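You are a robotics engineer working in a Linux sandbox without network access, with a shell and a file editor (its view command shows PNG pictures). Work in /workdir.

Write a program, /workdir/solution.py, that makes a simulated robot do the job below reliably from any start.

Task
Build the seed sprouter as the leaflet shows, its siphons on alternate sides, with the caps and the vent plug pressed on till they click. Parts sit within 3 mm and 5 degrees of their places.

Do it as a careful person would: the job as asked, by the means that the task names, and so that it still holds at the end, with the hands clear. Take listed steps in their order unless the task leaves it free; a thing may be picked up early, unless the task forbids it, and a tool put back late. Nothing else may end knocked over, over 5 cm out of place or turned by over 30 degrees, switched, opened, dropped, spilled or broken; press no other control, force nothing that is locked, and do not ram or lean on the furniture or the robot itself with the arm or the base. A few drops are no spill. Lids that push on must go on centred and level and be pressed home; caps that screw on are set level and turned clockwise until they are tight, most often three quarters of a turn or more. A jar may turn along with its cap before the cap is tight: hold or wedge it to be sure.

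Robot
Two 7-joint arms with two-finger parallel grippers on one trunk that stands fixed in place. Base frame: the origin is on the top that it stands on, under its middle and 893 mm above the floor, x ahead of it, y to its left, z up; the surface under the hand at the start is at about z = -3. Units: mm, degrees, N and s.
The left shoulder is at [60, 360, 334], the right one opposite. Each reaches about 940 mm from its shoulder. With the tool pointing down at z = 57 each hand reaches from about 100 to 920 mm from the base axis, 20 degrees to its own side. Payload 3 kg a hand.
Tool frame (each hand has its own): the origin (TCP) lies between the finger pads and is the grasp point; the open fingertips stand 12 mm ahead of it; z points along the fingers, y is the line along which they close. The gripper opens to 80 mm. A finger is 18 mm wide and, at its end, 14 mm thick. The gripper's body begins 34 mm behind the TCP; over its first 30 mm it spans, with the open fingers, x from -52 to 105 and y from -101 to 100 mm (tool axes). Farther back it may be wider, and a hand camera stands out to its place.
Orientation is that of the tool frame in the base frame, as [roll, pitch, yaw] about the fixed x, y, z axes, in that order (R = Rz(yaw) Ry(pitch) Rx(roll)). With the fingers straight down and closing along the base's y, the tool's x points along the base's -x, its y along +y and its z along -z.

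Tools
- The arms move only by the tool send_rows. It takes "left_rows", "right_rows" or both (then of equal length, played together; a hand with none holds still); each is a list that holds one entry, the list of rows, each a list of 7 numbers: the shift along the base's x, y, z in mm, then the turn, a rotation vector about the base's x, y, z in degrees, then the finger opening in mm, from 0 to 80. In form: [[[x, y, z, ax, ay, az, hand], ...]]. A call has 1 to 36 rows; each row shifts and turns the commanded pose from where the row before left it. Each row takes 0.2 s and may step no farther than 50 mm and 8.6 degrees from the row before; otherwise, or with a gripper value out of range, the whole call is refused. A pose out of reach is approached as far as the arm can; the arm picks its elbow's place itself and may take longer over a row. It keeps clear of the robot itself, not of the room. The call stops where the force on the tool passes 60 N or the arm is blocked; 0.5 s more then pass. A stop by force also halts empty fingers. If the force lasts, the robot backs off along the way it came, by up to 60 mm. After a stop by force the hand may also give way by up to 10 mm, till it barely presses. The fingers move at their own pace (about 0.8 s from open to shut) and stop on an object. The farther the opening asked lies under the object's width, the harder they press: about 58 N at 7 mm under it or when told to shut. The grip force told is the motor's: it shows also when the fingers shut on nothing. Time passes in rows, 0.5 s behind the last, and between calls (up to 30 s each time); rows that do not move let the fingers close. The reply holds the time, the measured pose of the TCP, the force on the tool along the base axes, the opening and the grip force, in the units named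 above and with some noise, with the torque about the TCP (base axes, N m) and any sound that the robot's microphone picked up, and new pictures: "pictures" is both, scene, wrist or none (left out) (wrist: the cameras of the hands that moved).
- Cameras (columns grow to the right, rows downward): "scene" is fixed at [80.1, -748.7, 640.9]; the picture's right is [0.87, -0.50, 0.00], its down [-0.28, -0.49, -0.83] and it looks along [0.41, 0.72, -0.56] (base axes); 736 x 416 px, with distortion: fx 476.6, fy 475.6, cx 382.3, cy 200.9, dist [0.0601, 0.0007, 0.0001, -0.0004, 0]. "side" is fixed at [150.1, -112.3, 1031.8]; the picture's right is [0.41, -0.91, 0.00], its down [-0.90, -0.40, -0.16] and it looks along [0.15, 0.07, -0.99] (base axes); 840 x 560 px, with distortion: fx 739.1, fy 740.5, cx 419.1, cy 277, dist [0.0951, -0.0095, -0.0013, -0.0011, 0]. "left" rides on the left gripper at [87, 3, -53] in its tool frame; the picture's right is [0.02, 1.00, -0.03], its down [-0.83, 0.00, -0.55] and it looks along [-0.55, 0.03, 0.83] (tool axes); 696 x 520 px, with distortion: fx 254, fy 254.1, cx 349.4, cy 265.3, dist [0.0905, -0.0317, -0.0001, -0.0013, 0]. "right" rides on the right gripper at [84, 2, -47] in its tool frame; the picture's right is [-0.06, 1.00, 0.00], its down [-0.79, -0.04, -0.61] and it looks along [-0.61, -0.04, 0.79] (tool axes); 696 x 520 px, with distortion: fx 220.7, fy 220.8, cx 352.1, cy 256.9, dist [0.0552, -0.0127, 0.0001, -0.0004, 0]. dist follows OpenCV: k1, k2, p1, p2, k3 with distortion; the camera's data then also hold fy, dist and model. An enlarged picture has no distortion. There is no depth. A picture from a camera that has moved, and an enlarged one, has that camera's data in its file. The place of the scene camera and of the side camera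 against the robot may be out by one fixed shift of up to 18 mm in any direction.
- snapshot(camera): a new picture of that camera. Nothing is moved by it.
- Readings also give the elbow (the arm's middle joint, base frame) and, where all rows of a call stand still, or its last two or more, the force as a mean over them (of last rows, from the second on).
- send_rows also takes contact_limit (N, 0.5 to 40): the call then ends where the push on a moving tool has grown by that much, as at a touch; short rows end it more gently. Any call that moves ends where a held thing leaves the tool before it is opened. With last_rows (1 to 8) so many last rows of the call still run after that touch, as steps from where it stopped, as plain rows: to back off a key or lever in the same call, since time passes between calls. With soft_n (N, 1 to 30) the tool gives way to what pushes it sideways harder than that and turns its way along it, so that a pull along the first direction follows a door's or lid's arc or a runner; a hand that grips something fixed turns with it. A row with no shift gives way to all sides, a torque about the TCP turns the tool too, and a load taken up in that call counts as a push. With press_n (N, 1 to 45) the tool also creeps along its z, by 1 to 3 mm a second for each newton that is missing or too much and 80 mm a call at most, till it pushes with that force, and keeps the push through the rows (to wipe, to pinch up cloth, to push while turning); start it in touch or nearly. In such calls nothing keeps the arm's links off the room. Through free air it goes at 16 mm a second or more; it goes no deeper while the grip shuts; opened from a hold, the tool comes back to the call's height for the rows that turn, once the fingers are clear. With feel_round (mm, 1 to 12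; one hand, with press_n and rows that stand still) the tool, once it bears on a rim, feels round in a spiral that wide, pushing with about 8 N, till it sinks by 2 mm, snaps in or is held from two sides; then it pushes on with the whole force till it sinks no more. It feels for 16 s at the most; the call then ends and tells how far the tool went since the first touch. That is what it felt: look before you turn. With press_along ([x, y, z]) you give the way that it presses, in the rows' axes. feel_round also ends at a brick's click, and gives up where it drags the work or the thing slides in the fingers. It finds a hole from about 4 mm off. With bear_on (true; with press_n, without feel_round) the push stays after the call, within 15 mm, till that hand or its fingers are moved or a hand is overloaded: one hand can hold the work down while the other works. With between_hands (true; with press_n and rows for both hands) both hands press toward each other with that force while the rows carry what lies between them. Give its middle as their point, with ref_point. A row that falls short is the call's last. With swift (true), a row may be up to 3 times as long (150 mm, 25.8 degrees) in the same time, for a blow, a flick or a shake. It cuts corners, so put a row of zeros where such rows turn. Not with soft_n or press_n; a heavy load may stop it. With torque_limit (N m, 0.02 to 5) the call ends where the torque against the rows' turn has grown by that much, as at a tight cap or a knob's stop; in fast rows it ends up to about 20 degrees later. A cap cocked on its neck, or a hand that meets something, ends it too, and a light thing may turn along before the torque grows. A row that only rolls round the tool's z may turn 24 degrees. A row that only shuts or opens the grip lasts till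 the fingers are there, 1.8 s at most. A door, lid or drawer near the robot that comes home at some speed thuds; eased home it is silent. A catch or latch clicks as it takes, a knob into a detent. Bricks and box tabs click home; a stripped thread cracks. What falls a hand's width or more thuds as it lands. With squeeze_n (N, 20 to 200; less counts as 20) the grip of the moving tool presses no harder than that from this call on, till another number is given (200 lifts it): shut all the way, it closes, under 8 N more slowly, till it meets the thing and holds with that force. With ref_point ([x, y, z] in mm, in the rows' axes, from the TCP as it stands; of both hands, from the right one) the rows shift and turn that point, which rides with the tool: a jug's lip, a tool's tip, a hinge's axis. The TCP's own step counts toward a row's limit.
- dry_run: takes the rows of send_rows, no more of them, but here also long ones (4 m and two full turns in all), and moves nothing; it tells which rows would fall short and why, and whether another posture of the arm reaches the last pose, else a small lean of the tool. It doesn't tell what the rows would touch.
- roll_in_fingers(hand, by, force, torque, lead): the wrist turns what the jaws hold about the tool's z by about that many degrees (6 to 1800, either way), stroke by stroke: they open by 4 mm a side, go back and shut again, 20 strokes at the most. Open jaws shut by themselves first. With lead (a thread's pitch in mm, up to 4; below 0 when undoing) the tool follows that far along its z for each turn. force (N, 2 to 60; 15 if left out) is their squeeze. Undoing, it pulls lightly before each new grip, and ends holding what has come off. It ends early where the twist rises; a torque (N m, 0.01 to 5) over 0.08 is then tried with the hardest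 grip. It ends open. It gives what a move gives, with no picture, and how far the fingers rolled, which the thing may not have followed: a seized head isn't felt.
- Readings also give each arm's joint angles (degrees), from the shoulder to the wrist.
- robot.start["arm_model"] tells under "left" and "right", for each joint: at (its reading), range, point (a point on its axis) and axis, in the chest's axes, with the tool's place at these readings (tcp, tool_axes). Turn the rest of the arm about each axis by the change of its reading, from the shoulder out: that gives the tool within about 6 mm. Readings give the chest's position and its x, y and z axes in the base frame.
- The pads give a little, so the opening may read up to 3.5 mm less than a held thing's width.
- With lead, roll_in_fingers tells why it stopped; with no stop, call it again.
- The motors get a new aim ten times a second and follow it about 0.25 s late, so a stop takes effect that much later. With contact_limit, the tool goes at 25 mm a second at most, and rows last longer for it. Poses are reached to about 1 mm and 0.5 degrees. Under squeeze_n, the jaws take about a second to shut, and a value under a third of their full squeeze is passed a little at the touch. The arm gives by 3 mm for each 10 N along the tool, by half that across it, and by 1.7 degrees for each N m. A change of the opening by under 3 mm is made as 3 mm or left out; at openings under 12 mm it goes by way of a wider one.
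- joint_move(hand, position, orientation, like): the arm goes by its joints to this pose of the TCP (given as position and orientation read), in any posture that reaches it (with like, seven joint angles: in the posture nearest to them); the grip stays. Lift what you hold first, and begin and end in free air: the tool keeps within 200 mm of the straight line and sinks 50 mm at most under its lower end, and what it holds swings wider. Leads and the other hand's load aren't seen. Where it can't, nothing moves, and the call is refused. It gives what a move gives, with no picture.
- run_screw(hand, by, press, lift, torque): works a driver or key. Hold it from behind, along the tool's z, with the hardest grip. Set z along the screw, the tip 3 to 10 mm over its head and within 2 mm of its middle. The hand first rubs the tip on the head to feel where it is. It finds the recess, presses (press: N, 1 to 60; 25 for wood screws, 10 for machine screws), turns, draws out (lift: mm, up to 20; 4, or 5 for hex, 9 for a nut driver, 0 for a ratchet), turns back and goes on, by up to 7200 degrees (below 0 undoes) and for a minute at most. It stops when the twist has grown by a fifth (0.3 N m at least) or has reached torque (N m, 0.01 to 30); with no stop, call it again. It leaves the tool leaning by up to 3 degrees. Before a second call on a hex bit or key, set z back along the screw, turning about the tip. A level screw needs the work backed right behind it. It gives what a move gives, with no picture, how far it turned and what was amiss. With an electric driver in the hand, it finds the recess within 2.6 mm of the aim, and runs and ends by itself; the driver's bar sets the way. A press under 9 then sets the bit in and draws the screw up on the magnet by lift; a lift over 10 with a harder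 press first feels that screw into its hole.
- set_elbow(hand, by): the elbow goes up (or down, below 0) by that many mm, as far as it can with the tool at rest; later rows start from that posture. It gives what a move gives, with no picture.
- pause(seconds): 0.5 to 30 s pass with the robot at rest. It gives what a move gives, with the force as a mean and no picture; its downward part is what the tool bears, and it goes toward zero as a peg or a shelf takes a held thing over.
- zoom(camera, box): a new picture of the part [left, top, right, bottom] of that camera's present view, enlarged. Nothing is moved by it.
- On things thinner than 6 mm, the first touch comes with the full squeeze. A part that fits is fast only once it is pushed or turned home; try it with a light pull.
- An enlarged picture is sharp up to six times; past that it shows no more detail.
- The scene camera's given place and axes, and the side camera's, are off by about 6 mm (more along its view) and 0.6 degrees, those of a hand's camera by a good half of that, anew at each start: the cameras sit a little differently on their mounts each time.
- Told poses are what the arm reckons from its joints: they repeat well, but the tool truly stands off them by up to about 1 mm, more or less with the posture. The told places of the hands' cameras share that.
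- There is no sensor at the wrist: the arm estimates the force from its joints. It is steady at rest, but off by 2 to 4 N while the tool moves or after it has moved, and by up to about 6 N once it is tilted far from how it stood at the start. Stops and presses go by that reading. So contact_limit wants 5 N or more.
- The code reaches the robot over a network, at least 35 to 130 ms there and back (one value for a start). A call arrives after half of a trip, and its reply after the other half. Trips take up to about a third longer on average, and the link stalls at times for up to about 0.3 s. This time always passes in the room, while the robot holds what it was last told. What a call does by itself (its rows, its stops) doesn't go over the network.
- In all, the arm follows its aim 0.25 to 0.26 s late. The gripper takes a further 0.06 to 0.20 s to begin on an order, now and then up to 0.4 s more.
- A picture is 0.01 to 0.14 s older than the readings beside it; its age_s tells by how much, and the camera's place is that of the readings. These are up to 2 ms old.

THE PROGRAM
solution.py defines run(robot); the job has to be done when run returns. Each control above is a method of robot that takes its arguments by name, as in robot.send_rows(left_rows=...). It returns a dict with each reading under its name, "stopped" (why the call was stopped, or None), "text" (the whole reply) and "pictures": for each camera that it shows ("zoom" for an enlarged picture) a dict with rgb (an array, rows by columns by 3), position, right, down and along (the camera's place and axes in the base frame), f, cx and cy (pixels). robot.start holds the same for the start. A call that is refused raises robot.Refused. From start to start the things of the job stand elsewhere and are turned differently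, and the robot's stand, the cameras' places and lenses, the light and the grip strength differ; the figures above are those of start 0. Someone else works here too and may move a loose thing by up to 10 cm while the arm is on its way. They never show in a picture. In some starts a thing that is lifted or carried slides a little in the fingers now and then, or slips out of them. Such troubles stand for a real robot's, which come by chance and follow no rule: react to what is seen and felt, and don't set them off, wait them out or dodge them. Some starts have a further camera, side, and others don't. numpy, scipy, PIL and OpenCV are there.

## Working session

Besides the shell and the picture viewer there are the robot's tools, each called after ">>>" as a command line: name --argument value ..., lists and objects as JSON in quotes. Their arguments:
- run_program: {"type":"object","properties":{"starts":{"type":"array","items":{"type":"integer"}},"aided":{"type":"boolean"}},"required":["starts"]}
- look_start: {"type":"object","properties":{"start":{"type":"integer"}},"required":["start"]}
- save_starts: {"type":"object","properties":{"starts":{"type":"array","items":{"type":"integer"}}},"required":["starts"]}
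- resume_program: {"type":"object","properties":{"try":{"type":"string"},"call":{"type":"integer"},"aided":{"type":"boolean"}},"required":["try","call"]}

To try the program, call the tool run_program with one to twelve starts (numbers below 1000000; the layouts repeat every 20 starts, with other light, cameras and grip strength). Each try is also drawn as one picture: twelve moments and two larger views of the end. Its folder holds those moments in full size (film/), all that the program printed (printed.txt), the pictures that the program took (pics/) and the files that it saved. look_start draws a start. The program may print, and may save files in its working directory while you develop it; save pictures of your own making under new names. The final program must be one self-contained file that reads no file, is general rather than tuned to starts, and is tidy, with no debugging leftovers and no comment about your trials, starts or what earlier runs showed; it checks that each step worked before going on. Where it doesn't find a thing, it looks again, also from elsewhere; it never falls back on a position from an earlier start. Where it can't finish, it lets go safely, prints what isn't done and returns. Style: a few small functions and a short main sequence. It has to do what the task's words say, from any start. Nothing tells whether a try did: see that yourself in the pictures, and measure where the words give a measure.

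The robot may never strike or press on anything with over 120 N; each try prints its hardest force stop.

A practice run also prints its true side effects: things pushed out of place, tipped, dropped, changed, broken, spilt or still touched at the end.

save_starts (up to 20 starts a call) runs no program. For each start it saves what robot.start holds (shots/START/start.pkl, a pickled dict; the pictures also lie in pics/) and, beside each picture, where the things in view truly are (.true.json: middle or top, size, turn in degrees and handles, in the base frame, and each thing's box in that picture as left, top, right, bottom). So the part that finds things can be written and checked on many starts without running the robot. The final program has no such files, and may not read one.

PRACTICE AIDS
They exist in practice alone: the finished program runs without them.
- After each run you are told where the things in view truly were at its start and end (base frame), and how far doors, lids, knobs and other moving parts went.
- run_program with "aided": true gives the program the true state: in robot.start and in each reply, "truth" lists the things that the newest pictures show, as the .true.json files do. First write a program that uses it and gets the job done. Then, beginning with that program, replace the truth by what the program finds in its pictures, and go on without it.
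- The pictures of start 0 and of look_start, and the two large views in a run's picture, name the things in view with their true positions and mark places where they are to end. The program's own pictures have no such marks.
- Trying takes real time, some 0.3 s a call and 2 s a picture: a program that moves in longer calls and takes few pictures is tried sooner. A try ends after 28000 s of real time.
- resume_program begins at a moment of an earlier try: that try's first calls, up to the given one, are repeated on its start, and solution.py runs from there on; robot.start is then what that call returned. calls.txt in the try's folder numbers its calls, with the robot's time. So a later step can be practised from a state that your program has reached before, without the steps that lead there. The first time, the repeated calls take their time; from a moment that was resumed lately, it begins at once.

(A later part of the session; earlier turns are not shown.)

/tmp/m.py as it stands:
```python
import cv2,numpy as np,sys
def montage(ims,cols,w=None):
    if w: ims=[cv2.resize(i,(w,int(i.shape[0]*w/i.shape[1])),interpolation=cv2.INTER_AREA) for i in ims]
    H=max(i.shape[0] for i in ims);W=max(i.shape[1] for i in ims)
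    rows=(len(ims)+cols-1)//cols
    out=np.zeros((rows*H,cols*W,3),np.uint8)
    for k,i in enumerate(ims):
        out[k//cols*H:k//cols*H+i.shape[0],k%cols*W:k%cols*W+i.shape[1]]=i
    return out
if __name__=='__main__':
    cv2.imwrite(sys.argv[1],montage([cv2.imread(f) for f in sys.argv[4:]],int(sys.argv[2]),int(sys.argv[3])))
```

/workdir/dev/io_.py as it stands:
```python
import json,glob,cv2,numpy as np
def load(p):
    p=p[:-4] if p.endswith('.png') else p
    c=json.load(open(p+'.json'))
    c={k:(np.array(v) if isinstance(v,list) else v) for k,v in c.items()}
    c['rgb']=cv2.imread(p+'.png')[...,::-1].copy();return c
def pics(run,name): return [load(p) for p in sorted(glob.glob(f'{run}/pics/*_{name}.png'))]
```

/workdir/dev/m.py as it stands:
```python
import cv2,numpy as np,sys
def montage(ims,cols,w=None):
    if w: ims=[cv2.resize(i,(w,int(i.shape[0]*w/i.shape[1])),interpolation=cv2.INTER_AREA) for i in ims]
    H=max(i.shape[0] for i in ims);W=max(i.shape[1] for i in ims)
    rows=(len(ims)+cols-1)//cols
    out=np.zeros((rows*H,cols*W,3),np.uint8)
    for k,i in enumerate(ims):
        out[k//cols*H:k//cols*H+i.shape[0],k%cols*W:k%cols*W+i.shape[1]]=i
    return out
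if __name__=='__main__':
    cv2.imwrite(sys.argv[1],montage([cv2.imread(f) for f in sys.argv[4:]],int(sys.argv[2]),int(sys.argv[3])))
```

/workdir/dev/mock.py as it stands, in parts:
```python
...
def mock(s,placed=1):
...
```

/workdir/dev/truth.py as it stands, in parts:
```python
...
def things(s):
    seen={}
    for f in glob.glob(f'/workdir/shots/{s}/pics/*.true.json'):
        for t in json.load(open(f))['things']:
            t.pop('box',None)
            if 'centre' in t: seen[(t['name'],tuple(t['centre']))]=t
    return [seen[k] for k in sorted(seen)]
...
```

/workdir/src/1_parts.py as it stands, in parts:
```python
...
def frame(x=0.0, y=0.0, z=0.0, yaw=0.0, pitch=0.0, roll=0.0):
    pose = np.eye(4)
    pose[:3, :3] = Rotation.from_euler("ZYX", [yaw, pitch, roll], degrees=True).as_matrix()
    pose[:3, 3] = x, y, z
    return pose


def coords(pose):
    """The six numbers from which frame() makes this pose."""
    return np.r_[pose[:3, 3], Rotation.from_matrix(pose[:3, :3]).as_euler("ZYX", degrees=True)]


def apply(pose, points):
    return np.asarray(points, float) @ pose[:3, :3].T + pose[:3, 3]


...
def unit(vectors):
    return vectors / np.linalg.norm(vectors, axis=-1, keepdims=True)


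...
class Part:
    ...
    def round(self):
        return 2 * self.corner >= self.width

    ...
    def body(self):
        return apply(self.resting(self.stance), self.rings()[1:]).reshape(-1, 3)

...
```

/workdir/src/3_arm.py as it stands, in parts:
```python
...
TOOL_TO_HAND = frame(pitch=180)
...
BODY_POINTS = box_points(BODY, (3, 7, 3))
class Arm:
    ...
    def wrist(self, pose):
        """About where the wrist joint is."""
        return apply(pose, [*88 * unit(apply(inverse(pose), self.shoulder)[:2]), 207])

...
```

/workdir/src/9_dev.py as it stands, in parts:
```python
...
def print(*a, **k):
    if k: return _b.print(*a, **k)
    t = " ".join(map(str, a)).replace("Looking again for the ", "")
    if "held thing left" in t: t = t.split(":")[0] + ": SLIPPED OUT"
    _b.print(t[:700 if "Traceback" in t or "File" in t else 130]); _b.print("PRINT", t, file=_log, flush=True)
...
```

```bash
cd /workdir && cat dev/ov.py; grep -n 'plug' runs/021_start102/log.txt | grep -v genexpr | cut -c1-170 | tail -22; grep -n 'plug' runs/021_start107/log.txt | grep -v genexpr | cut -c1-170 | tail -12; python3 dev/ov.py 3 520 021_start102 264 269 272
```

```text
import sys; sys.path.insert(0,'/workdir/dev')
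from lib import *
ims=[]
for a in sys.argv[3:]:
    if '_' in a: run='/workdir/runs/'+a; continue
    n=int(a)
    try: e,p,vs=entry(run,n); im=overlay(vs[0],replace(p,pose=e["new"],stance=e.get("stance",p.stance)))
    except IndexError: im=getview(run,n).rgb[...,::-1].copy()
    cv2.putText(im,run.split('start')[1]+':'+a,(5,30),0,1,(255,255,0),2); ims.append(im)
cv2.imwrite('/tmp/o.png',montage(ims,int(sys.argv[1]),int(sys.argv[2])))
341:SLID plug [ 1.34 -0.01  2.33 -0.    0.    0.  ] 22.9
344:GAP plug [-0.46 -0.38  8.11 -0.09  0.   -0.1 ] 0 [-1.2 -0.1  2.2]
346:! FELT plug [-0.76 -0.28  8.11 -1.29 -0.2   0.4 ] 0 [1.5 1.7 7.1]
347:PRINT ! FELT plug [-0.76 -0.28  8.11 -1.29 -0.2   0.4 ] 0 [1.5 1.7 7.1]
350:fit measure_held plug [278] score 0.66 q 0.67 [ 212.76 -344.83   43.12  -95.61    0.56    0.1 ] d [ 0.01 -0.02  2.73 -0.    0.    0.  ] 109.45
353:SLID plug [ 1.31  0.    2.4  -0.    0.    0.  ] 22.9
356:GAP plug [-0.11 -0.57 11.33  1.5   0.2  -0.6 ] 0 [-0.6  1.4  0.8]
358:! FELT plug [-3.61 -1.77  2.23  1.1  -0.2  -0.2 ] 0 [0.5 1.8 0.7]
359:PRINT ! FELT plug [-3.61 -1.77  2.23  1.1  -0.2  -0.2 ] 0 [0.5 1.8 0.7]
362:PRINT plug: the plug does not go down into its place
369:fit survey plug [292] score 0.6 q 0.96 [ 213.8  -345.59   -1.83  -96.69    0.     -0.  ] d [ 0.26  0.16  0.04 -0.17  0.   -0.  ] 109.45
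374:fit fallen plug [294, 296] score 0.96 q 0.9 0 [ 214.34 -345.46    0.06  -98.66   -0.     -0.  ] d [-0.19  0.52  1.89 -1.97 -0.   -0.  ]
378:PLAN plug left [ -0.02   0.09  25.88 -80.   -15.    -0.  ]
386:fit take plug [305] score 0.9 q 0.91 [ 212.89 -345.96    0.06  -98.66   -0.     -0.  ] d [ 0.71 -1.36  0.   -0.   -0.   -0.  ] 109.45
391:fit measure_held plug [310] score 0.91 q 0.6 [ 211.44 -346.2     0.37  -98.66    0.01    0.05] d [ 0.45 -1.39  0.31 -0.    0.01  0.05] 109.45
396:fit measure_held plug [313] score 0.91 q 0.65 [350.61 -53.97 195.83 -16.61  -0.2   -0.05] d [ 0.02  0.03  0.97 -0.   -0.   -0.  ] 109.45
399:SLID plug [ 0.23  0.03  0.94  0.   -0.   -0.  ] 22.9
402:GAP plug [-0.51  0.13  8.54 -0.4  -0.08  0.19] 0 [-2.3  0.3  1.9]
404:! FELT plug [ 2.09 -1.27 -0.46 -0.3  -0.08  0.09] 1 [-0.2  1.   1.8]
405:PRINT ! FELT plug [ 2.09 -1.27 -0.46 -0.3  -0.08  0.09] 1 [-0.2  1.   1.8]
410:fit inspect plug [321] score 0.9 q 0.98 [354.74 -52.74 148.52 -16.37   0.    -0.  ] d [ 1.39  3.25 -0.76  0.    0.   -0.  ] 109.45
411:RESULT plug left [ 1.39  3.25 -0.76  0.    0.   -0.  ] 0.98
309:PLAN plug left [  0.     0.    23.81 -60.     0.     0.  ]
317:fit take plug [256] score 0.95 q 0.93 [ 293.16 -366.57    4.35  -79.42   -0.     -0.  ] d [-0.27 -0.71  0.    0.   -0.   -0.  ] 107.69
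322:fit measure_held plug [261] score 0.93 q 0.65 [ 292.38 -367.57    4.56  -79.42    0.02    0.01] d [ 0.84 -0.95  0.22  0.    0.02  0.01] 107.69
327:fit measure_held plug [264] score 0.93 q 0.27 [343.25 -56.05 194.14 -49.72   0.06   0.28] d [ 0.04  0.03 -0.48  0.    0.   -0.  ] 107.69
330:SLID plug [-0.  0. -0. -0.  0.  0.] 21.8
333:GAP plug [ 0.82 -0.59  7.78 -0.09  0.17  0.09] 0 [-0.7 -1.6  2.1]
335:! FELT plug [ 1.72 -3.79  0.28 -0.09  0.07  0.29] 0 [1.9 0.5 1.7]
336:PRINT ! FELT plug [ 1.72 -3.79  0.28 -0.09  0.07  0.29] 0 [1.9 0.5 1.7]
341:fit inspect plug [272] score 0.95 q 0.98 [344.67 -56.1  152.75 -49.63   0.     0.  ] d [2.53 1.25 1.5  0.   0.   0.  ] 107.69
342:RESULT plug left [2.53 1.25 1.5  0.   0.   0.  ] 0.98
361:fit inspect plug [289] score 0.95 q 0.98 [342.13 -54.11 151.77 -49.63  -0.    -0.  ] d [-3.16 -0.65 -0.98 -0.   -0.   -0.  ] 107.69
362:RESULT plug left [-3.16 -0.65 -0.98 -0.   -0.   -0.  ] 0.98
```

View /tmp/o.png

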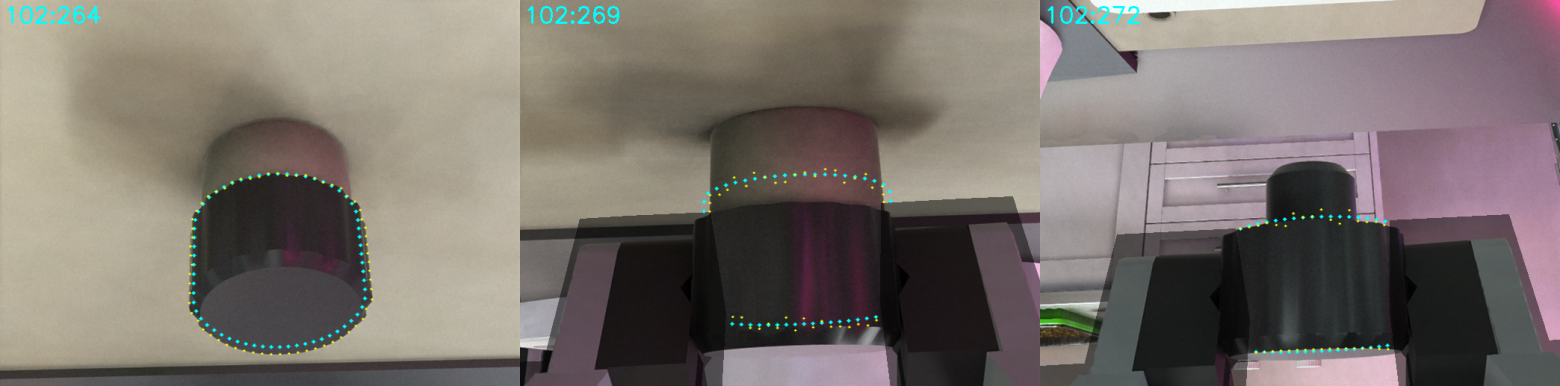

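```bash
cd /workdir && cat > /tmp/a.py <<'E'
import json,glob
for d in sorted(glob.glob('shots/*'),key=lambda s:(int(s.split('/')[1])%20,int(s.split('/')[1]))):
    T={}
    for f in glob.glob(d+'/**/*.true.json',recursive=True):
        j=json.load(open(f))
        for t in (j if isinstance(j,list) else j.get('things',j)):
            T[t['name']]=t
    def g(n):
        t=T.get(n)
        return (t.get('middle',t.get('top'))[2],t.get('size')) if t else None
    print(d[6:],'plug',g('vent plug'),'cap',g('siphon cap'),'dish',g('drip dish'),'lid',g('sprouter lid'))
E
python3 /tmp/a.py | head -50; cat dev/lib.py dev/stats.py
```

```text
import sys,glob,pickle,re,os
sys.path.insert(0,'/workdir/dev')
for f in sorted(glob.glob('/workdir/src/[1-8]_*.py')): exec(compile(open(f).read(),f,'exec'))
from io_ import load
from m import montage
from truth import things
np.set_printoptions(precision=2,suppress=True,linewidth=200)
def picmap(run):
    calls=[int(l.split()[0]) for l in open(f'{run}/calls.txt') if re.search('zoom|snapshot',l)]
    fs=sorted([f for f in glob.glob(f'{run}/pics/*.png') if not os.path.basename(f).startswith('000_')],key=lambda f:int(os.path.basename(f).split('_')[0]))
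    return dict(zip(calls[len(calls)-len(fs):],fs))
def getview(run,n,mount=np.eye(4),hidden=()):
    p=load(picmap(run)[n]); v=View(p,mount); v.rgb=p['rgb']; v.n=n
    for h in hidden: v.hide(h)
    return v
def fits(run): return pickle.load(open(f'{run}/fits.pkl','rb'))
def mkpart(d): return Part(**{k:v for k,v in d.items() if k in Part.__dataclass_fields__})
def entry(run,n,name=None):
    e=[e for e in fits(run) if e['who']!='cand' and e['views'][0][0]==n and (name is None or name in e['part']['name'])][0]
    return e,mkpart(e['part']),[getview(run,*v) for v in e['views']]
def dots(im,px,col,r=1):
    for p in px.reshape(-1,2):
        if np.all(np.abs(p)<5000): cv2.circle(im,tuple(np.int32(np.round(p*16))),16*r,col,-1,cv2.LINE_AA,4)
def overlay(v,part,reach=0.8):
    im=v.rgb[...,::-1].copy(); im[np.isnan(v.lab[...,0])]//=2
    pts,out,edges,fall=silhouette(v,part,reach)[:4]
    dots(im,v.project(part.at(pts)),(255,255,0),2); dots(im,edges,(0,255,255),1)
    return im
import sys,glob,re,numpy as np,collections
np.set_printoptions(precision=2,suppress=True,linewidth=200)
D=collections.defaultdict(list)
for pat in sys.argv[1:]:
  for f in glob.glob(f'/workdir/runs/{pat}*/log.txt'):
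    last=''
    for l in open(f):
        w=l.split()
        if not w: continue
        if w[0] in('RESULT','GAP','SLID','PRESSED','DRAG','DRIFT'):
            k=next((k for k in('tier','cap','lid','plug') if k in l),last); last=k
            D[w[0],k].append([float(x) for x in re.findall(r'-?\d+\.?\d*',l)])
for k in sorted(D):
    a=np.array(D[k]); print(k,len(a)); print('   min',a.min(0),'\n   med',np.median(a,0),'\n   max',a.max(0))Traceback (most recent call last):
  File "/tmp/a.py", line 11, in <module>
    print(d[6:],'plug',g('vent plug'),'cap',g('siphon cap'),'dish',g('drip dish'),'lid',g('sprouter lid'))
                       ~^^^^^^^^^^^^^
  File "/tmp/a.py", line 10, in g
    return (t.get('middle',t.get('top'))[2],t.get('size')) if t else None
            ~~~~~~~~~~~~~~~~~~~~~~~~~~~~^^^
TypeError: 'NoneType' object is not subscriptable
```

```bash
cd /workdir && cat dev/truth.py; python3 - <<'E'
import sys; sys.path.insert(0,'dev')
from truth import things
print([t for t in things(2) if 'plug' in str(t)])
E
```

```text
import pickle,json,glob,numpy as np
def things(s):
    seen={}
    for f in glob.glob(f'/workdir/shots/{s}/pics/*.true.json'):
        for t in json.load(open(f))['things']:
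            t.pop('box',None)
            if 'centre' in t: seen[(t['name'],tuple(t['centre']))]=t
    return [seen[k] for k in sorted(seen)]
if __name__=='__main__':
  import os
  for s in sorted(map(int,os.listdir('/workdir/shots')),key=lambda s:(s%20,s)):
    T=things(s); d=pickle.load(open(f'/workdir/shots/{s}/start.pkl','rb'))
    dish=[t for t in T if t['name']=='drip dish']
    o=f"{s:6d} {'S' if 'side' in d['pictures'] else '-'} "
    tilts=[t['tilt'] for t in T if t.get('tilt')]
    pl=[t for t in T if t['name']=='vent plug']
    if pl: o+=f"plugR {np.hypot(pl[0]['centre'][0]-60,pl[0]['centre'][1]+360):.0f} "
    if dish:
        c=np.array(dish[0]['centre'][:2]);a=np.radians(dish[0]['yaw']);R=np.array([[np.cos(a),np.sin(a)],[-np.sin(a),np.cos(a)]])
        o+=f"dish {c[0]:.0f},{c[1]:.0f},{dish[0]['yaw']:.0f} sz{dish[0]['size'][0]:.0f} z{dish[0]['foot_top_z'][0]:.0f}|"
        for t in T:
            n=t['name'].split()[-1]
            if n in('tier','lid','cap','plug','leaflet','bottle'):
                p=R@(t['centre'][:2]-c); o+=f" {n[:2]} {p[0]:.0f},{p[1]:.0f}"
    print(o,tilts)
[{'name': 'vent plug', 'centre': [214.0, -345.0, 12.0], 'size': [24.0, 24.0, 22.0], 'yaw': 102.0, 'tilt': 0, 'foot_top_z': [1.0, 23.0]}]
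```

```bash
cd /workdir && python3 - <<'E'
import sys,os; sys.path.insert(0,'dev')
from truth import things
for s in sorted(map(int,os.listdir('shots')),key=lambda s:(s%20,s)):
    T={t['name']:t for t in things(s)}
    o=f"{s:6d}"
    z=T['siphon cap']['foot_top_z'][0] if 'siphon cap' in T else 0
    for n in ('vent plug','siphon cap','drip dish','sprouter lid'):
        if n in T: o+=f" | {n.split()[1]} {T[n]['size'][0]:.0f} z {T[n]['foot_top_z'][0]-z:.0f}..{T[n]['foot_top_z'][1]-z:.0f}"
    print(o)
E
python3 dev/stats.py 021 016 015 014 | grep -A3 -E "plug|cap"
```

```text
     0 | plug 24 z 0..23 | cap 17 z 0..18 | lid 108 z 0..27
    20 | plug 24 z 0..23 | cap 17 z 0..18 | dish 110 z 0..50 | lid 108 z 0..27
     1 | plug 24 z 2..25 | cap 17 z 0..18 | dish 109 z 0..50 | lid 107 z 0..27
    21 | plug 24 z 2..25 | cap 17 z 0..18 | dish 109 z 0..50 | lid 107 z 0..27
  1001 | plug 24 z 2..25 | cap 17 z 0..18 | dish 109 z 0..50 | lid 107 z 0..27
     2 | plug 24 z 2..24 | cap 17 z 0..18 | dish 110 z 0..49 | lid 108 z 0..27
    22 | plug 24 z 2..24 | cap 17 z 0..18 | dish 110 z 0..49 | lid 108 z 0..27
     3 | plug 24 z 0..22 | cap 17 z 0..18 | dish 108 z 0..49 | lid 106 z 0..26
    23 | plug 24 z 0..22 | cap 17 z 0..18 | dish 108 z 0..49 | lid 106 z 0..26
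     4 | plug 24 z 2..25 | cap 17 z 0..18 | dish 109 z 0..50 | lid 107 z 0..27
     5 | plug 24 z 2..25 | cap 17 z 0..18 | dish 109 z 0..50 | lid 107 z 0..27
     6 | plug 23 z 0..22 | cap 17 z 0..17 | dish 107 z 0..49 | lid 105 z 0..26
    26 | plug 23 z 0..22 | cap 17 z 0..17 | dish 107 z 0..49 | lid 105 z 0..26
    46 | plug 23 z 0..22 | cap 17 z 0..17 | dish 107 z 0..49 | lid 105 z 0..26
    66 | plug 23 z 0..22 | cap 17 z 0..17 | dish 107 z 0..49 | lid 105 z 0..26
 50006 | plug 23 z 0..22 | cap 17 z 0..17 | dish 107 z 0..49 | lid 105 z 0..26
     7 | plug 23 z 2..24 | cap 17 z 0..17 | lid 106 z 0..26
     8 | plug 23 z 0..22 | cap 17 z 0..18 | lid 105 z 0..27
    28 | plug 23 z 0..22 | cap 17 z 0..18 | dish 107 z 0..49 | lid 105 z 0..27
    48 | plug 23 z 0..22 | cap 17 z 0..18 | dish 107 z 0..49 | lid 105 z 0..27
    68 | plug 23 z 0..22 | cap 17 z 0..18 | lid 105 z 0..27
 70008 | plug 23 z 0..22 | cap 17 z 0..18 | lid 105 z 0..27
     9 | plug 24 z 0..22 | cap 17 z 0..17 | dish 110 z 0..49 | lid 108 z 0..26
    29 | plug 24 z 0..22 | cap 17 z 0..17 | dish 110 z 0..49 | lid 108 z 0..26
    49 | plug 24 z 0..22 | cap 17 z 0..17 | dish 110 z 0..49 | lid 108 z 0..26
    10 | plug 24 z 2..24 | cap 17 z 0..18 | dish 109 z 0..49 | lid 107 z 0..27
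    11 | plug 23 z 2..24 | cap 17 z 0..18 | dish 108 z 0..49 | lid 106 z 0..26
    31 | plug 23 z 2..24 | cap 17 z 0..18 | dish 108 z 0..49 | lid 106 z 0..26
    12 | plug 24 z 0..23 | cap 17 z 0..18 | dish 108 z 0..50 | lid 106 z 0..27
    32 | plug 24 z 0..23 | cap 17 z 0..18 | dish 108 z 0..50 | lid 106 z 0..27
    13 | plug 24 z 0..22 | cap 17 z 0..17 | dish 108 z 0..49 | lid 106 z 0..26
    14 | plug 23 z 0..22 | cap 17 z 0..18 | dish 108 z 0..49 | lid 106 z 0..27
    34 | plug 23 z 0..22 | cap 17 z 0..18 | dish 108 z 0..49 | lid 106 z 0..27
    54 | plug 23 z 0..22 | cap 17 z 0..18 | dish 108 z 0..49 | lid 106 z 0..27
    15 | plug 24 z 2..24 | cap 17 z 0..17 | dish 110 z 0..49 | lid 108 z 0..26
    16 | plug 23 z 0..22 | cap 17 z 0..18 | dish 108 z 0..49 | lid 106 z 0..27
    17 | plug 24 z 2..24 | cap 17 z 0..18 | dish 110 z 0..50 | lid 108 z 0..27
123457 | plug 24 z 2..24 | cap 17 z 0..18 | dish 110 z 0..50 | lid 108 z 0..27
    18 | plug 23 z 0..22 | cap 17 z 0..18 | dish 108 z 0..49 | lid 106 z 0..26
    19 | plug 23 z 2..23 | cap 17 z 0..17 | dish 107 z 0..48 | lid 105 z 0..26
999999 | plug 23 z 2..23 | cap 17 z 0..17 | dish 107 z 0..48 | lid 105 z 0..26
('DRAG', 'cap') 34
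   min [-0.3 -0.6 -1.8 -4.  -6.4 -0.2] 
   med [ 0.    0.   -1.5  -0.7   0.35 35.5 ] 
   max [ 0.4  0.4  0.   1.6  3.4 43.3]
('DRAG', 'plug') 9
   min [-0.2 -0.4 -1.9 -1.4 -0.7 23.3] 
   med [ 0.  -0.2 -1.5  0.   0.1 33.2] 
   max [ 0.4  0.3 -1.1  3.   3.  40.1]
--
('DRIFT', 'cap') 33
   min [-1.56 -1.76] 
   med [-0.04  0.26] 
   max [1.51 2.56]
--
('GAP', 'cap') 71
   min [-0.76 -1.28 -1.08 -0.64 -0.5  -0.4   0.   -2.4  -2.7  -2.2 ] 
   med [ 0.26  0.    0.78 -0.04  0.    0.01  1.   -0.1  -0.4   1.  ] 
   max [ 1.35  1.64 10.43  0.39  0.51  0.41  3.    1.9   4.    3.5 ]
--
('GAP', 'plug') 24
   min [-0.77 -1.26 -0.55 -0.4  -0.21 -0.6   0.   -2.3  -2.3  -1.  ] 
   med [ 0.31 -0.35  1.43 -0.06  0.01  0.09  1.    0.1  -0.15  1.65] 
   max [ 1.59  0.38 11.33  1.5   0.41  0.21  3.    2.5   1.7   4.9 ]
--
('PRESSED', 'cap') 34
   min [-0.69 -1.44 -2.33 -0.55 -0.7  -0.9   1.   -4.   -6.4  -0.2 ] 
   med [ 0.21 -0.38 -0.12 -0.01 -0.2   0.45  1.   -0.7   0.35 35.5 ] 
   max [ 1.16  0.66  1.32  0.38  0.1   0.9   1.    1.6   3.4  43.3 ]
('PRESSED', 'plug') 9
   min [-0.4  -1.5  -0.7  -0.12 -0.6  -0.7   1.   -1.4  -0.7  23.3 ] 
   med [ 0.53 -0.4   0.21  0.04 -0.2   0.4   1.    0.    0.1  33.2 ] 
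   max [ 1.41  1.04  1.81  0.37 -0.1   0.8   1.    3.    3.   40.1 ]Traceback (most recent call last):
  File "/workdir/dev/stats.py", line 14, in <module>
    a=np.array(D[k]); print(k,len(a)); print('   min',a.min(0),'\n   med',np.median(a,0),'\n   max',a.max(0))
ValueError: setting an array element with a sequence. The requested array has an inhomogeneous shape after 1 dimensions. The detected shape was (90,) + inhomogeneous part.
```

```bash
cd /workdir && for r in $(ls runs | cut -c1-3 | sort -u); do echo "$r n=$(ls -d runs/${r}_* | wc -l) $(grep -h -i -E 'SLIPPED|held thing left' runs/${r}_*/printed.txt 2>/dev/null | grep -o -E '(tier|lid|plug|cap)' | sort | uniq -c | tr -s ' \n' ' ') :: $(grep -l -i -E 'SLIPPED|held thing left' runs/${r}_*/printed.txt 2>/dev/null | grep -o 'start[0-9]*' | tr '\n' ' ')"; done; grep -h SLID runs/021*/log.txt | python3 -c "
import sys,re
for l in sys.stdin:
    v=[float(x) for x in re.findall(r'-?\d+\.?\d*',l)]
    if max(map(abs,v[:6]))>2.5: print(l.strip())"
```

```text
002 n=1  :: 
003 n=1  :: 
005 n=1  :: 
006 n=1  :: 
007 n=1  :: 
008 n=6  :: 
009 n=1  :: 
010 n=1  :: 
011 n=1  :: 
012 n=6  :: 
013 n=10  3 lid 1 tier  :: start11 start3 start7 
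014 n=12  1 lid 3 plug 1 tier  :: start16 start17 start21 
016 n=2  :: 
017 n=4  :: 
018 n=2  :: 
019 n=6  3 tier  :: start5 start7 start9 
020 n=6  1 lid  :: start7 
021 n=12  :: 
SLID green tier [ 0.7  -0.2  -3.23 -0.08  1.49 -0.2 ] 2.3
SLID purple tier [-0.49 -0.16 -4.73 -0.08  0.12 -0.05] 2.3
```

```bash
cd /workdir && for s in 16 17 21; do echo "== $s"; grep -n -i -B4 -E 'SLIPPED|held thing left' runs/014_start$s/log.txt | grep -v '^--' | grep -E 'send_|SLIPPED' | cut -c1-200; grep 'fit fallen' runs/014_start$s/log.txt | cut -c1-150 | head -8; done; cat dev/mock.py dev/ed.py
```

```text
== 16
323-   296 601.4 send_ r  [222.8, -370.6, 28.8] F [-1.4, 1.6, 1.3] w 22.1 q [-15  12   7 166   1  42   2] 
326-   298 602.9 send_ r  [222.8, -370.9, 49.6] F [-2.1, 0.9, -0.9] w 22.1 q [-15   7   8 167   2  47   2] 
327:   299 605.6 send_ r  [260.7, -283.8, 59.2] F [-1.3, 1.0, 0.2] w 0.0 q [  3   9  22 159 -17  53   1] {'stopped': 'row 10 (right hand): the held thing left the tool; the commanded pose is now the m
360-   332 672.8 send_ l {'contact_limit': 12} [247.6, -312.3, 28.2] F [1.5, 0.8, 2.1] w 38.1 q [ 48  53  26  95 -14  29 -53] 
361-   333 674.3 send_ l  [247.7, -312.3, 28.2] F [1.5, 0.7, 2.1] w 22.1 q [ 48  53  26  95 -14  29 -53] 
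364:   335 675.9 send_ l  [247.9, -312.3, 48.0] F [-0.3, -0.5, -1.3] w 0.0 q [ 47  50  27  96 -14  30 -53] {'stopped': 'row 4 (left hand): the held thing left the tool; the commanded pose is now the m
== 17
278-   257 561.2 send_ r  [253.8, -411.5, 26.6] F [2.0, -1.2, -1.2] w 22.4 q [-18   9   3 168  -5  31   1] 
281-   259 562.8 send_ r  [253.2, -411.6, 46.0] F [-1.7, -0.8, -1.6] w 22.4 q [-18   4   3 170  -4  35   0] 
282:   260 566.5 send_ r  [298.6, -273.7, 99.0] F [0.3, -0.7, -0.5] w 0.0 q [  5  -5  24 166 -22  45 -18] {'stopped': 'row 16 (right hand): the held thing left the tool; the commanded pose is now the 
== 21
143-   145 274.1 send_ l  [385.1, 360.7, 27.0] F [0.4, -0.4, 1.4] w 3.0 q [   5   14    0  165   16    0 -118] 
146-   147 275.6 send_ l  [384.8, 359.8, 46.9] F [-0.2, 0.3, -2.5] w 3.0 q [  11    9   -7  167   13    3 -115] 
147:   148 277.1 send_ l  [368.9, 290.6, 47.4] F [0.0, 2.8, -0.4] w 0.0 q [  24    8   -7  168   12    3 -100] {'stopped': 'row 5 (left hand): the held thing left the tool; the commanded pose is now t
333-   308 598.3 send_ r  [345.9, -268.6, 23.9] F [0.2, -0.8, 1.3] w 26.6 q [ 15  15  -8 167 -39  -3  19] 
336-   310 599.8 send_ r  [345.5, -268.5, 43.9] F [1.2, -0.8, -1.9] w 26.6 q [  2   9   4 169 -34   1  14] 
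337:   311 602.3 send_ r  [353.3, -142.5, 73.4] F [-0.2, -0.3, -0.6] w 0.0 q [ -3   8  34 161 -20  12 -12] {'stopped': 'row 10 (right hand): the held thing left the tool; the commanded pose is now the
import sys,time; sys.path.insert(0,'/workdir/dev')
import lib
from lib import *
lib.log=lambda *a:None
def mock(s,placed=1):
    b=Bench.__new__(Bench); b.arms=[]
    for n,side in(('left',1),('right',-1)):
        a=Arm.__new__(Arm); a.name=n;a.side=side;a.shoulder=np.array([60,360*side,334.]);a.opening=80;b.arms.append(a)
    T=things(s); d=[t for t in T if t['name']=='drip dish'][0]; z=d['foot_top_z'][0]
    b.board=frame(*d['centre'][:2],z,d['yaw']); b.scale=1;b.tried=[]
    b.stack=[replace(DISH,pose=b.board)]+[replace(TIERS[0],pose=raised(b.board,43+30*i)) for i in range(min(3,placed))]
    P=lambda n,k:[replace(k,pose=frame(*t['centre'][:2],z,t['yaw'])) for t in T if t['name'].endswith(n)]
    b.loose=P('tier',TIERS[0])[placed:]+P('cap',CAP)[placed:]+(P('lid',LID)+P('plug',PLUG) if placed<4 else [])
    if placed==4: b.stack.append(replace(LID,pose=raised(b.board,133)))
    return b
def sub(f,*pairs):
    f='/workdir/src/'+f
    s=open(f).read()
    for a,b in pairs:
        assert s.count(a)==1,(f,s.count(a),a)
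        s=s.replace(a,b)
    open(f,'w').write(s)
```

```bash
cd /workdir && for d in runs/020_* runs/019_*; do grep -n -E "fell short|out of reach|passed|blocked|force on" $d/log.txt | grep -v ' dry ' | grep -v PRINT | head -4 | sed "s|^|$d |" | cut -c6-330; done
```

```text
020_start10 694:   631 1132.1 send_ r {'contact_limit': 12} [358.7, -246.7, 37.6] F [1.6, 2.0, 1.7] w 41.4 q [  24   11   -1  167    6    1 -135] {'stopped': 'row 6 (right hand): the force on the tool passed its limit at 60 N (the readings are from after the stop); the commanded pose is now the measured one', 'stops so far'
020_start6 489:   416 710.8 send_ r  [223.4, -282.8, 38.1] F [-0.8, -2.1, 1.2] w 15.6 q [ 18   4  14 173 -48  33  -1] {'right hand out of reach, approached as far as the arm can': 'row 4 (row 4: joint 4 at its end (1 is at the shoulder); short by 7.0 mm and 6.0 degrees)'}
020_start6 490:   417 711.6 send_ r  [223.3, -282.8, 38.0] F [-0.8, -2.1, 1.2] w 15.6 q [ 18   4  14 173 -48  33  -1] {'right hand out of reach, approached as far as the arm can': 'row 1 (row 1: joint 4 at its end (1 is at the shoulder); short by 6.0 mm and 0.0 degrees)'}
020_start6 494:   420 715.8 send_ r  [223.0, -283.0, 38.6] F [-2.8, -2.0, 0.3] w 26.4 q [ 15   4  17 173 -49  33   0] {'right hand out of reach, approached as far as the arm can': "row 2 (row 2: the arm would meet the robot's body; short by 10.0 mm and 0.0 degrees)"}
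020_start8 564:   494 897.8 send_ r  [188.4, -258.4, 92.6] F [1.1, 0.7, -1.2] w 80.0 q [ 19   0  39 168 -24  60  -5] {'stopped': 'row 20 (right hand): the force on the tool passed its limit at 77 N (the readings are from after the stop); the commanded pose is now the measured one', 'stops so far': '1, the hardest at 77 N'}
019_start10 133:   136 204.0 send_ l {'contact_limit': 12} [301.3, 110.0, 27.2] F [-1.3, 1.1, 1.3] w 2.9 q [ 53  16  -3 162  16   2 -53] {'stopped': 'row 8 (left hand): the force on the tool changed by as much as was asked; the commanded p'}
019_start10 246:   235 360.2 send_ r {'contact_limit': 12} [328.5, -13.5, 70.2] F [2.1, 0.6, 1.4] w 2.9 q [ 38  14  11 148 -11  17  58] {'stopped': 'row 8 (right hand): the force on the tool changed by as much as was asked; the commanded '}
019_start10 280:   259 406.9 send_ l {'contact_limit': 12} [348.3, -92.4, 70.7] F [-1.9, 3.1, 2.9] w 15.8 q [ 33  26  21 128 -21  28 -14] {'stopped': 'row 8 (left hand): the force on the tool changed by as much as was asked; the commanded p'}
019_start10 291:   268 423.9 send_ l {'contact_limit': 12} [348.0, -93.5, 82.8] F [0.0, 3.0, 2.5] w 0.0 q [ 29  25  26 128 -23  29 -33] {'stopped': 'row 8 (left hand): the force on the tool changed by as much as was asked; the commanded p'}
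019_start5 121:   120 187.7 send_ r {'contact_limit': 12} [377.8, -14.1, 74.5] F [-0.8, 0.8, 2.9] w 2.9 q [  21   18   22  142  -18   21 -121] {'stopped': 'row 8 (right hand): the force on the tool changed by as much as was asked; the commanded '}
019_start5 155:   144 238.5 send_ r {'contact_limit': 12} [363.6, -93.2, 72.3] F [1.1, 0.3, 1.0] w 15.8 q [ 23  10  15 154 -10  14 -42] {'stopped': 'row 8 (right hand): the force on the tool changed by as much as was asked; the commanded '}
019_start5 166:   153 256.1 send_ r {'contact_limit': 12} [364.1, -92.4, 87.5] F [-1.4, 0.3, 0.4] w 0.0 q [ 21   8  18 154  -8  17 -44] {'stopped': 'row 8 (right hand): the force on the tool changed by as much as was asked; the commanded '}
019_start6 132:   130 198.5 send_ l {'contact_limit': 12} [346.9, -66.9, 69.1] F [-0.5, 0.4, 2.5] w 3.0 q [ -7  46  60 128 -62  44 -88] {'stopped': 'row 8 (left hand): the force on the tool changed by as much as was asked; the commanded p'}
019_start6 166:   154 250.1 send_ r {'contact_limit': 12} [321.6, -142.7, 67.2] F [0.1, -1.9, 3.9] w 15.6 q [-30  13  57 162 -48  15 -11] {'stopped': 'row 8 (right hand): the force on the tool changed by as much as was asked; the commanded '}
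019_start6 177:   163 267.4 send_ r {'contact_limit': 12} [321.5, -143.2, 81.8] F [-2.1, -0.8, 1.1] w 0.0 q [-42  10  72 164 -39  16 -17] {'stopped': 'row 8 (right hand): the force on the tool changed by as much as was asked; the commanded ', 'heard': 'snap'}
019_start6 266:   233 384.4 send_ l {'contact_limit': 12} [301.1, -167.7, 99.0] F [0.0, -0.1, 0.2] w 3.0 q [ 51  26  13 120 -11  33  68] {'stopped': 'row 8 (left hand): the force on the tool changed by as much as was asked; the commanded p'}
019_start7 132:   131 188.0 send_ r {'contact_limit': 12} [349.3, 0.9, 74.0] F [-1.2, 0.3, 2.3] w 3.0 q [   9   21   36  142  -33   24 -114] {'stopped': 'row 8 (right hand): the force on the tool changed by as much as was asked; the commanded '}
019_start7 166:   155 238.8 send_ r {'contact_limit': 12} [346.4, -78.9, 71.7] F [1.3, 0.1, -0.3] w 16.0 q [-26  26  60 150 -56  27 -16] {'stopped': 'row 8 (right hand): the force on the tool changed by as much as was asked; the commanded '}
019_start7 177:   164 256.2 send_ r {'contact_limit': 12} [347.1, -78.7, 88.0] F [0.3, 0.3, -0.4] w 0.0 q [-23  17  59 153 -40  23  -6] {'stopped': 'row 8 (right hand): the force on the tool changed by as much as was asked; the commanded '}
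019_start7 290:   267 428.8 send_ r {'contact_limit': 12} [293.8, -78.5, 103.9] F [-0.3, 1.6, 1.2] w 3.0 q [ 15   0  35 162   2  17 -52] {'stopped': 'row 8 (right hand): the force on the tool changed by as much as was asked; the commanded '}
019_start8 140:   142 223.9 send_ l {'contact_limit': 12} [264.5, -89.3, 71.9] F [-1.8, 0.2, 0.9] w 2.9 q [ 48  20  14 137 -13  22 -17] {'stopped': 'row 8 (left hand): the force on the tool changed by as much as was asked; the commanded p'}
019_start8 174:   166 272.9 send_ r {'contact_limit': 12} [315.2, -132.0, 68.6] F [0.1, -2.5, 0.5] w 15.4 q [-27  13  57 162 -45  15 -12] {'stopped': 'row 8 (right hand): the force on the tool changed by as much as was asked; the commanded ', 'heard': 'snap'}
019_start9 143:   145 245.3 send_ r {'contact_limit': 12} [366.1, -170.0, 72.8] F [0.2, 1.3, 0.9] w 3.0 q [   2    6   25  162  -15   11 -126] {'stopped': 'row 8 (right hand): the force on the tool changed by as much as was asked; the commanded '}
019_start9 177:   169 296.9 send_ r {'contact_limit': 12} [354.4, -140.0, 71.0] F [0.4, 0.7, 2.2] w 15.8 q [  6   8  25 160 -18  12 -28] {'stopped': 'row 8 (right hand): the force on the tool changed by as much as was asked; the commanded '}
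019_start9 188:   178 314.4 send_ r {'contact_limit': 12} [354.0, -140.3, 86.3] F [0.2, 2.3, 0.7] w 0.0 q [  3   4  30 161  -9  14 -36] {'stopped': 'row 8 (right hand): the force on the tool changed by as much as was asked; the commanded '}
019_start9 227:   206 361.1 send_ r {'contact_limit': 12} [408.3, -140.1, 103.2] F [-1.4, 1.6, 1.2] w 3.0 q [  9   9  24 146 -23  38 -25] {'stopped': 'row 8 (right hand): the force on the tool changed by as much as was asked; the commanded '}
```

```bash
cd /workdir && python3 - <<'E'
import pickle
d=pickle.load(open('shots/2/start.pkl','rb'))
m=d['arm_model']['right']
print(m if len(str(m))<1500 else str(m)[:1500])
E
head -3 runs/020_start5/calls.txt | cut -c1-300; ls runs/020_start5; ls -d runs/020_*
```

```text
{'at': [2.09, -1.14, 0.12, 133.61, 0.1, 47.38, 2.42], 'range': [[-164.0, 164.0], [-99.0, 99.0], [-164.0, 164.0], [6.0, 174.0], [-164.0, 164.0], [-33.0, 179.0], [-209.0, 119.0]], 'point': [[60.0, -360.0, 0.0], [60.0, -360.0, 0.0], [53.7, -360.2, 316.0], [136.1, -357.0, 317.6], [474.8, -343.9, 119.2], [474.8, -343.9, 119.2], [563.1, -340.5, 12.4]], 'axis': [[0.0, 0.0, 1.0], [-0.0365, 0.9993, 0.0], [-0.0199, -0.0007, 0.9998], [-0.0387, 0.9993, 0.0], [0.7371, 0.0285, -0.6752], [-0.0375, 0.9993, 0.0012], [0.0026, 0.0013, -1.0]], 'slides': [False, False, False, False, False, False, False], 'tcp': [563.3, -340.4, -87.6], 'tool_axes': [[-1.0, 0.0047, -0.0026], [0.0047, 1.0, 0.0013], [0.0026, 0.0013, -1.0]]}
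1 0.1 s snapshot
2 0.3 s snapshot
3 4.0 s send_rows
calls.txt
film
film.png
fits.pkl
log.txt
pics
printed.txt
solution.py
runs/020_start10
runs/020_start5
runs/020_start6
runs/020_start7
runs/020_start8
runs/020_start9
```

```bash
cd /workdir && sed -n 478,500p runs/020_start6/log.txt | grep -v genexpr | cut -c1-210; echo; sed -n 556,570p runs/020_start8/log.txt | cut -c1-210; echo; sed -n 684,696p runs/020_start10/log.txt | cut -c1-170
```

```text
PLAN cap right [ -1.5    0.    17.94 180.    42.     0.  ]
   408 700.2 send_ r  [206.3, -283.5, 77.3] F [-0.2, -4.2, -0.8] w 80.1 q [112  -8 -68 173 -45  54  -1] 
fit take cap [409] score 0.89 q 0.86 [ 206.22 -283.56   -0.11  -89.79    0.     -0.  ] d [-0.55  0.28  0.    0.    0.   -0.  ] 107.33
   410 702.1 send_ r  [206.7, -282.7, 77.1] F [0.1, -3.8, -0.8] w 30.9 q [112  -8 -67 173 -45  54  -1] 
   411 703.7 send_ r  [207.4, -282.7, 47.0] F [-0.4, -4.7, 0.0] w 30.9 q [103   9 -52 173 -31  39  -9] 
   412 705.5 send_ r {'contact_limit': 12} [205.2, -282.1, 17.5] F [-0.5, -3.6, -0.8] w 30.9 q [ 97  20 -41 172 -21  29 -14] 
   413 707.1 send_ r  [205.2, -282.2, 17.5] F [-0.6, -3.5, -0.8] w 15.6 q [ 97  20 -41 172 -21  29 -14] 
fit measure_held cap [414] score 0.86 q 1.0 [ 205.71 -283.53   -0.1   -89.79   -0.01    0.02] d [-0.04 -0.51  0.01 -0.   -0.01  0.02] 107.33
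   415 708.7 send_ r  [205.7, -282.3, 37.9] F [0.0, -1.5, -1.4] w 15.6 q [101  12 -48 173 -27  35 -11] 
   416 710.8 send_ r  [223.4, -282.8, 38.1] F [-0.8, -2.1, 1.2] w 15.6 q [ 18   4  14 173 -48  33  -1] {'right hand out of reach, approached as far as the arm can': 'row 4 (row 4: joint 4 at its end (1 is at th
   417 711.6 send_ r  [223.3, -282.8, 38.0] F [-0.8, -2.1, 1.2] w 15.6 q [ 18   4  14 173 -48  33  -1] {'right hand out of reach, approached as far as the arm can': 'row 1 (row 1: joint 4 at its end (1 is at th
PRINT Not done: the right arm fell short. Still to be fitted: cap, lid, plug.
   418 713.4 send_ r {'contact_limit': 10} [223.3, -282.8, 18.6] F [-0.2, -1.5, -0.9] w 15.3 q [ 16  11  14 171 -58  32   7] {'stopped': 'contact'}
   419 714.8 send_ r  [223.3, -282.8, 18.5] F [-0.1, -1.4, -0.8] w 26.4 q [ 16  11  14 171 -58  32   7] 
   420 715.8 send_ r  [223.0, -283.0, 38.6] F [-2.8, -2.0, 0.3] w 26.4 q [ 15   4  17 173 -49  33   0] {'right hand out of reach, approached as far as the arm can': "row 2 (row 2: the arm would meet the robot's

fit inspect purple tier [488] score 0.99 q 1.0 [ 316.47 -109.27  102.54  -92.16    0.04   -0.03] d [-0.46  0.75 -0.09  0.02  0.04 -0.03] 107.36
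RESULT purple tier left [-0.46  0.75 -0.09  0.02  0.04 -0.03] 1.0
   489 891.6 send_ l  [469.9, 470.6, 400.1] F [-0.5, -0.5, 0.3] w 79.5 q [ -1 -24 -11 133  -5  70 -10] 
   490 892.8 joint l  [470.1, 470.1, 399.8] F [0.4, -0.7, 0.7] w 79.5 q [-15 -24   0 133   0  70 -15] 
   491 dry right_rows right hand would fall short: row 16, 17, 18, 19, 20, 21, 22, 23, 24, 25, 26 (row 16: joint 2, 4 at its end (1 is at the shoulder); short by 10.0 mm and 7.0 degrees; anoth
   492 dry right_rows right hand would fall short: row 17, 18, 19, 20, 21, 22, 23, 24, 25, 26 (row 17: joint 2, 4 at its end (1 is at the shoulder); short by 16.0 mm and 9.0 degrees; another p
   493 dry right_rows every row is in reach
PLAN cap right [ -2.25   0.    17.61 180.    50.     0.  ]
   494 897.8 send_ r  [188.4, -258.4, 92.6] F [1.1, 0.7, -1.2] w 80.0 q [ 19   0  39 168 -24  60  -5] {'stopped': 'row 20 (right hand): the force on the tool passed its limit at 77 N (the readings are from afte
PRINT Not done: the right arm stopped in row 20 (right hand): the force on the tool passed its limit at 77 N (the readings are from after the stop); the commanded pose is now the measured one. Still to be fitte
   495 899.3 send_ r  [188.1, -259.4, 152.8] F [-1.6, 1.3, 0.0] w 80.0 q [ 26 -19  38 170 -10  71 -20] {'stops so far': '1, the hardest at 77 N'}
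   496 904.3 send_ r  [470.9, -471.2, 400.0] F [-1.1, -0.8, 0.2] w 80.0 q [-11 -23  -3 132  -1  71 -14] {'stops so far': '1, the hardest at 77 N'}
   497 905.1 joint r  [470.2, -470.6, 400.0] F [-1.0, -1.0, -0.5] w 80.0 q [-15 -23   0 133   0  70 -14] {'stops so far': '1, the hardest at 77 N'}

   623 1116.3 send_ r  [385.3, -50.0, 222.9] F [-0.9, -1.5, -0.3] w 79.6 q [ 11  12  28 119   4  82  17] 
fit inspect purple tier [624] score 0.78 q 1.0 [345.36 -67.84 101.34 -87.64  -0.07  -0.1 ] d [ 0.34 -0.2   0.02  0.03 -0.07 -0.1 ] 108.78
RESULT purple tier right [ 0.34 -0.2   0.02  0.03 -0.07 -0.1 ] 1.0
DRIFT [-1.45 -1.23]
   625 1120.7 send_ r  [469.7, -469.4, 399.4] F [-0.7, 0.6, -0.2] w 79.6 q [-14 -24   0 133   0  70 -14] 
   626 1121.5 joint r  [469.6, -470.4, 400.5] F [0.0, -0.5, -1.4] w 79.6 q [-14 -24   0 133   0  70 -14] 
   627 1126.9 send_ r  [356.7, -247.3, 93.4] F [-0.4, 0.7, -0.1] w 79.6 q [  28   -4   -8  170   -3   13 -128] 
fit take lid [628] score 0.99 q 0.98 [ 357.99 -247.06    9.98  -68.21    0.01   -0.09] d [ 0.06  1.01  0.44 -0.01  0.    0.  ] 108.78
   629 1128.6 send_ r  [356.7, -247.4, 93.4] F [-0.3, 0.7, -0.1] w 41.4 q [  28   -4   -8  170   -3   13 -128] 
   630 1130.2 send_ r  [357.7, -246.8, 63.9] F [0.6, 0.9, 2.9] w 41.4 q [  28    4   -6  169    2    6 -132] 
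   631 1132.1 send_ r {'contact_limit': 12} [358.7, -246.7, 37.6] F [1.6, 2.0, 1.7] w 41.4 q [  24   11   -1  167    6    1 -135] {'stopped': 'row 6 (right hand): the for
PRINT lid: the fingers met something on their way to the lid
   632 1133.7 send_ r  [357.9, -247.1, 97.6] F [0.8, 0.6, -1.0] w 41.4 q [  28   -5   -8  170   -3   14 -128] {'stops so far': '1, the hardest at 60 N'}
```

```bash
cd /workdir && cat > dev/fk.py <<'E'
import sys; sys.path.insert(0,'/workdir/dev')
from mock import *
M=pickle.load(open('/workdir/shots/2/start.pkl','rb'))['arm_model']
def fk(name,q):
    m=M[name]; T=np.eye(4); pts=[]
    for a,p,ax,qq in zip(m['at'],m['point'],m['axis'],q):
        pts.append(apply(T,p)+[0,0,334])
        R=np.eye(4); R[:3,:3]=Rotation.from_rotvec(unit(np.array(ax))*(qq-a),degrees=True).as_matrix()
        T=T@frame(*p)@R@frame(*-np.array(p))
    t=frame(*m['tcp']); t[:3,:3]=Rotation.from_matrix(np.array(m['tool_axes']).T).as_matrix()
    return frame(z=334)@T@t@TOOL_TO_HAND,np.array(pts)
if __name__=='__main__':
    b=mock(2); arm=b.arms[1]
    for q in ([24,11,-1,167,6,1,-135],[19,0,39,168,-24,60,-5],[15,4,17,173,-49,33,0],[97,20,-41,172,-21,29,-14],[-15,12,7,166,1,42,2],[15,15,-8,167,-39,-3,19]):
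        q=np.array(q)+0.5*np.sign(q)
        P,pts=fk('right',q); body=apply(P,BODY_POINTS); d=np.linalg.norm(body[:,:2]-[60,-360],axis=1)
        print(coords(P).round(),'wrist',pts[5].round(),'r',np.linalg.norm(pts[5,:2]-[60,-360]).round(),'est',arm.wrist(P).round(),'stretch',np.linalg.norm(arm.wrist(P)-arm.shoulder).round(),'body',d.min().round(),body[d.argmin()].round(),'low',body[:,2].min().round())
E
python3 dev/fk.py; ls runs/020_start8/film | head -20
```

```text
[ 358. -245.   37.  152.   -0.    0.] wrist [ 275. -269.  245.] r 233.0 est [ 277. -276.  245.] stretch 249.0 body 230.0 [ 287. -323.   72.] low 70.0
[ 188. -258.   90.   86.   50.   -1.] wrist [ 183. -154.  290.] r 240.0 est [ 156. -148.  284.] stretch 238.0 body 121.0 [  86. -242.  131.] low 80.0
[ 229. -280.   40.   82.   31.   -1.] wrist [ 230. -248.  262.] r 203.0 est [ 185. -230.  255.] stretch 197.0 body 111.0 [ 126. -271.   81.] low 52.0
[ 205. -289.   17.   90.   43.    0.] wrist [ 184. -211.  227.] r 194.0 est [ 163. -205.  222.] stretch 217.0 body 86.0 [ 103. -286.   61.] low 16.0
[ 227. -373.   29.  -12.   41.   -0.] wrist [ 296. -391.  243.] r 238.0 est [ 296. -393.  243.] stretch 255.0 body 115.0 [ 172. -386.  134.] low 29.0
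[ 345. -271.   22.   27.    0.    0.] wrist [ 285. -335.  229.] r 227.0 est [ 262. -297.  229.] stretch 236.0 body 188.0 [ 238. -299.   66.] low 56.0
00_0s.png
01_42s.png
02_71s.png
03_113s.png
04_142s.png
05_211s.png
06_269s.png
07_378s.png
08_476s.png
09_664s.png
10_778s.png
11_905s.png
```

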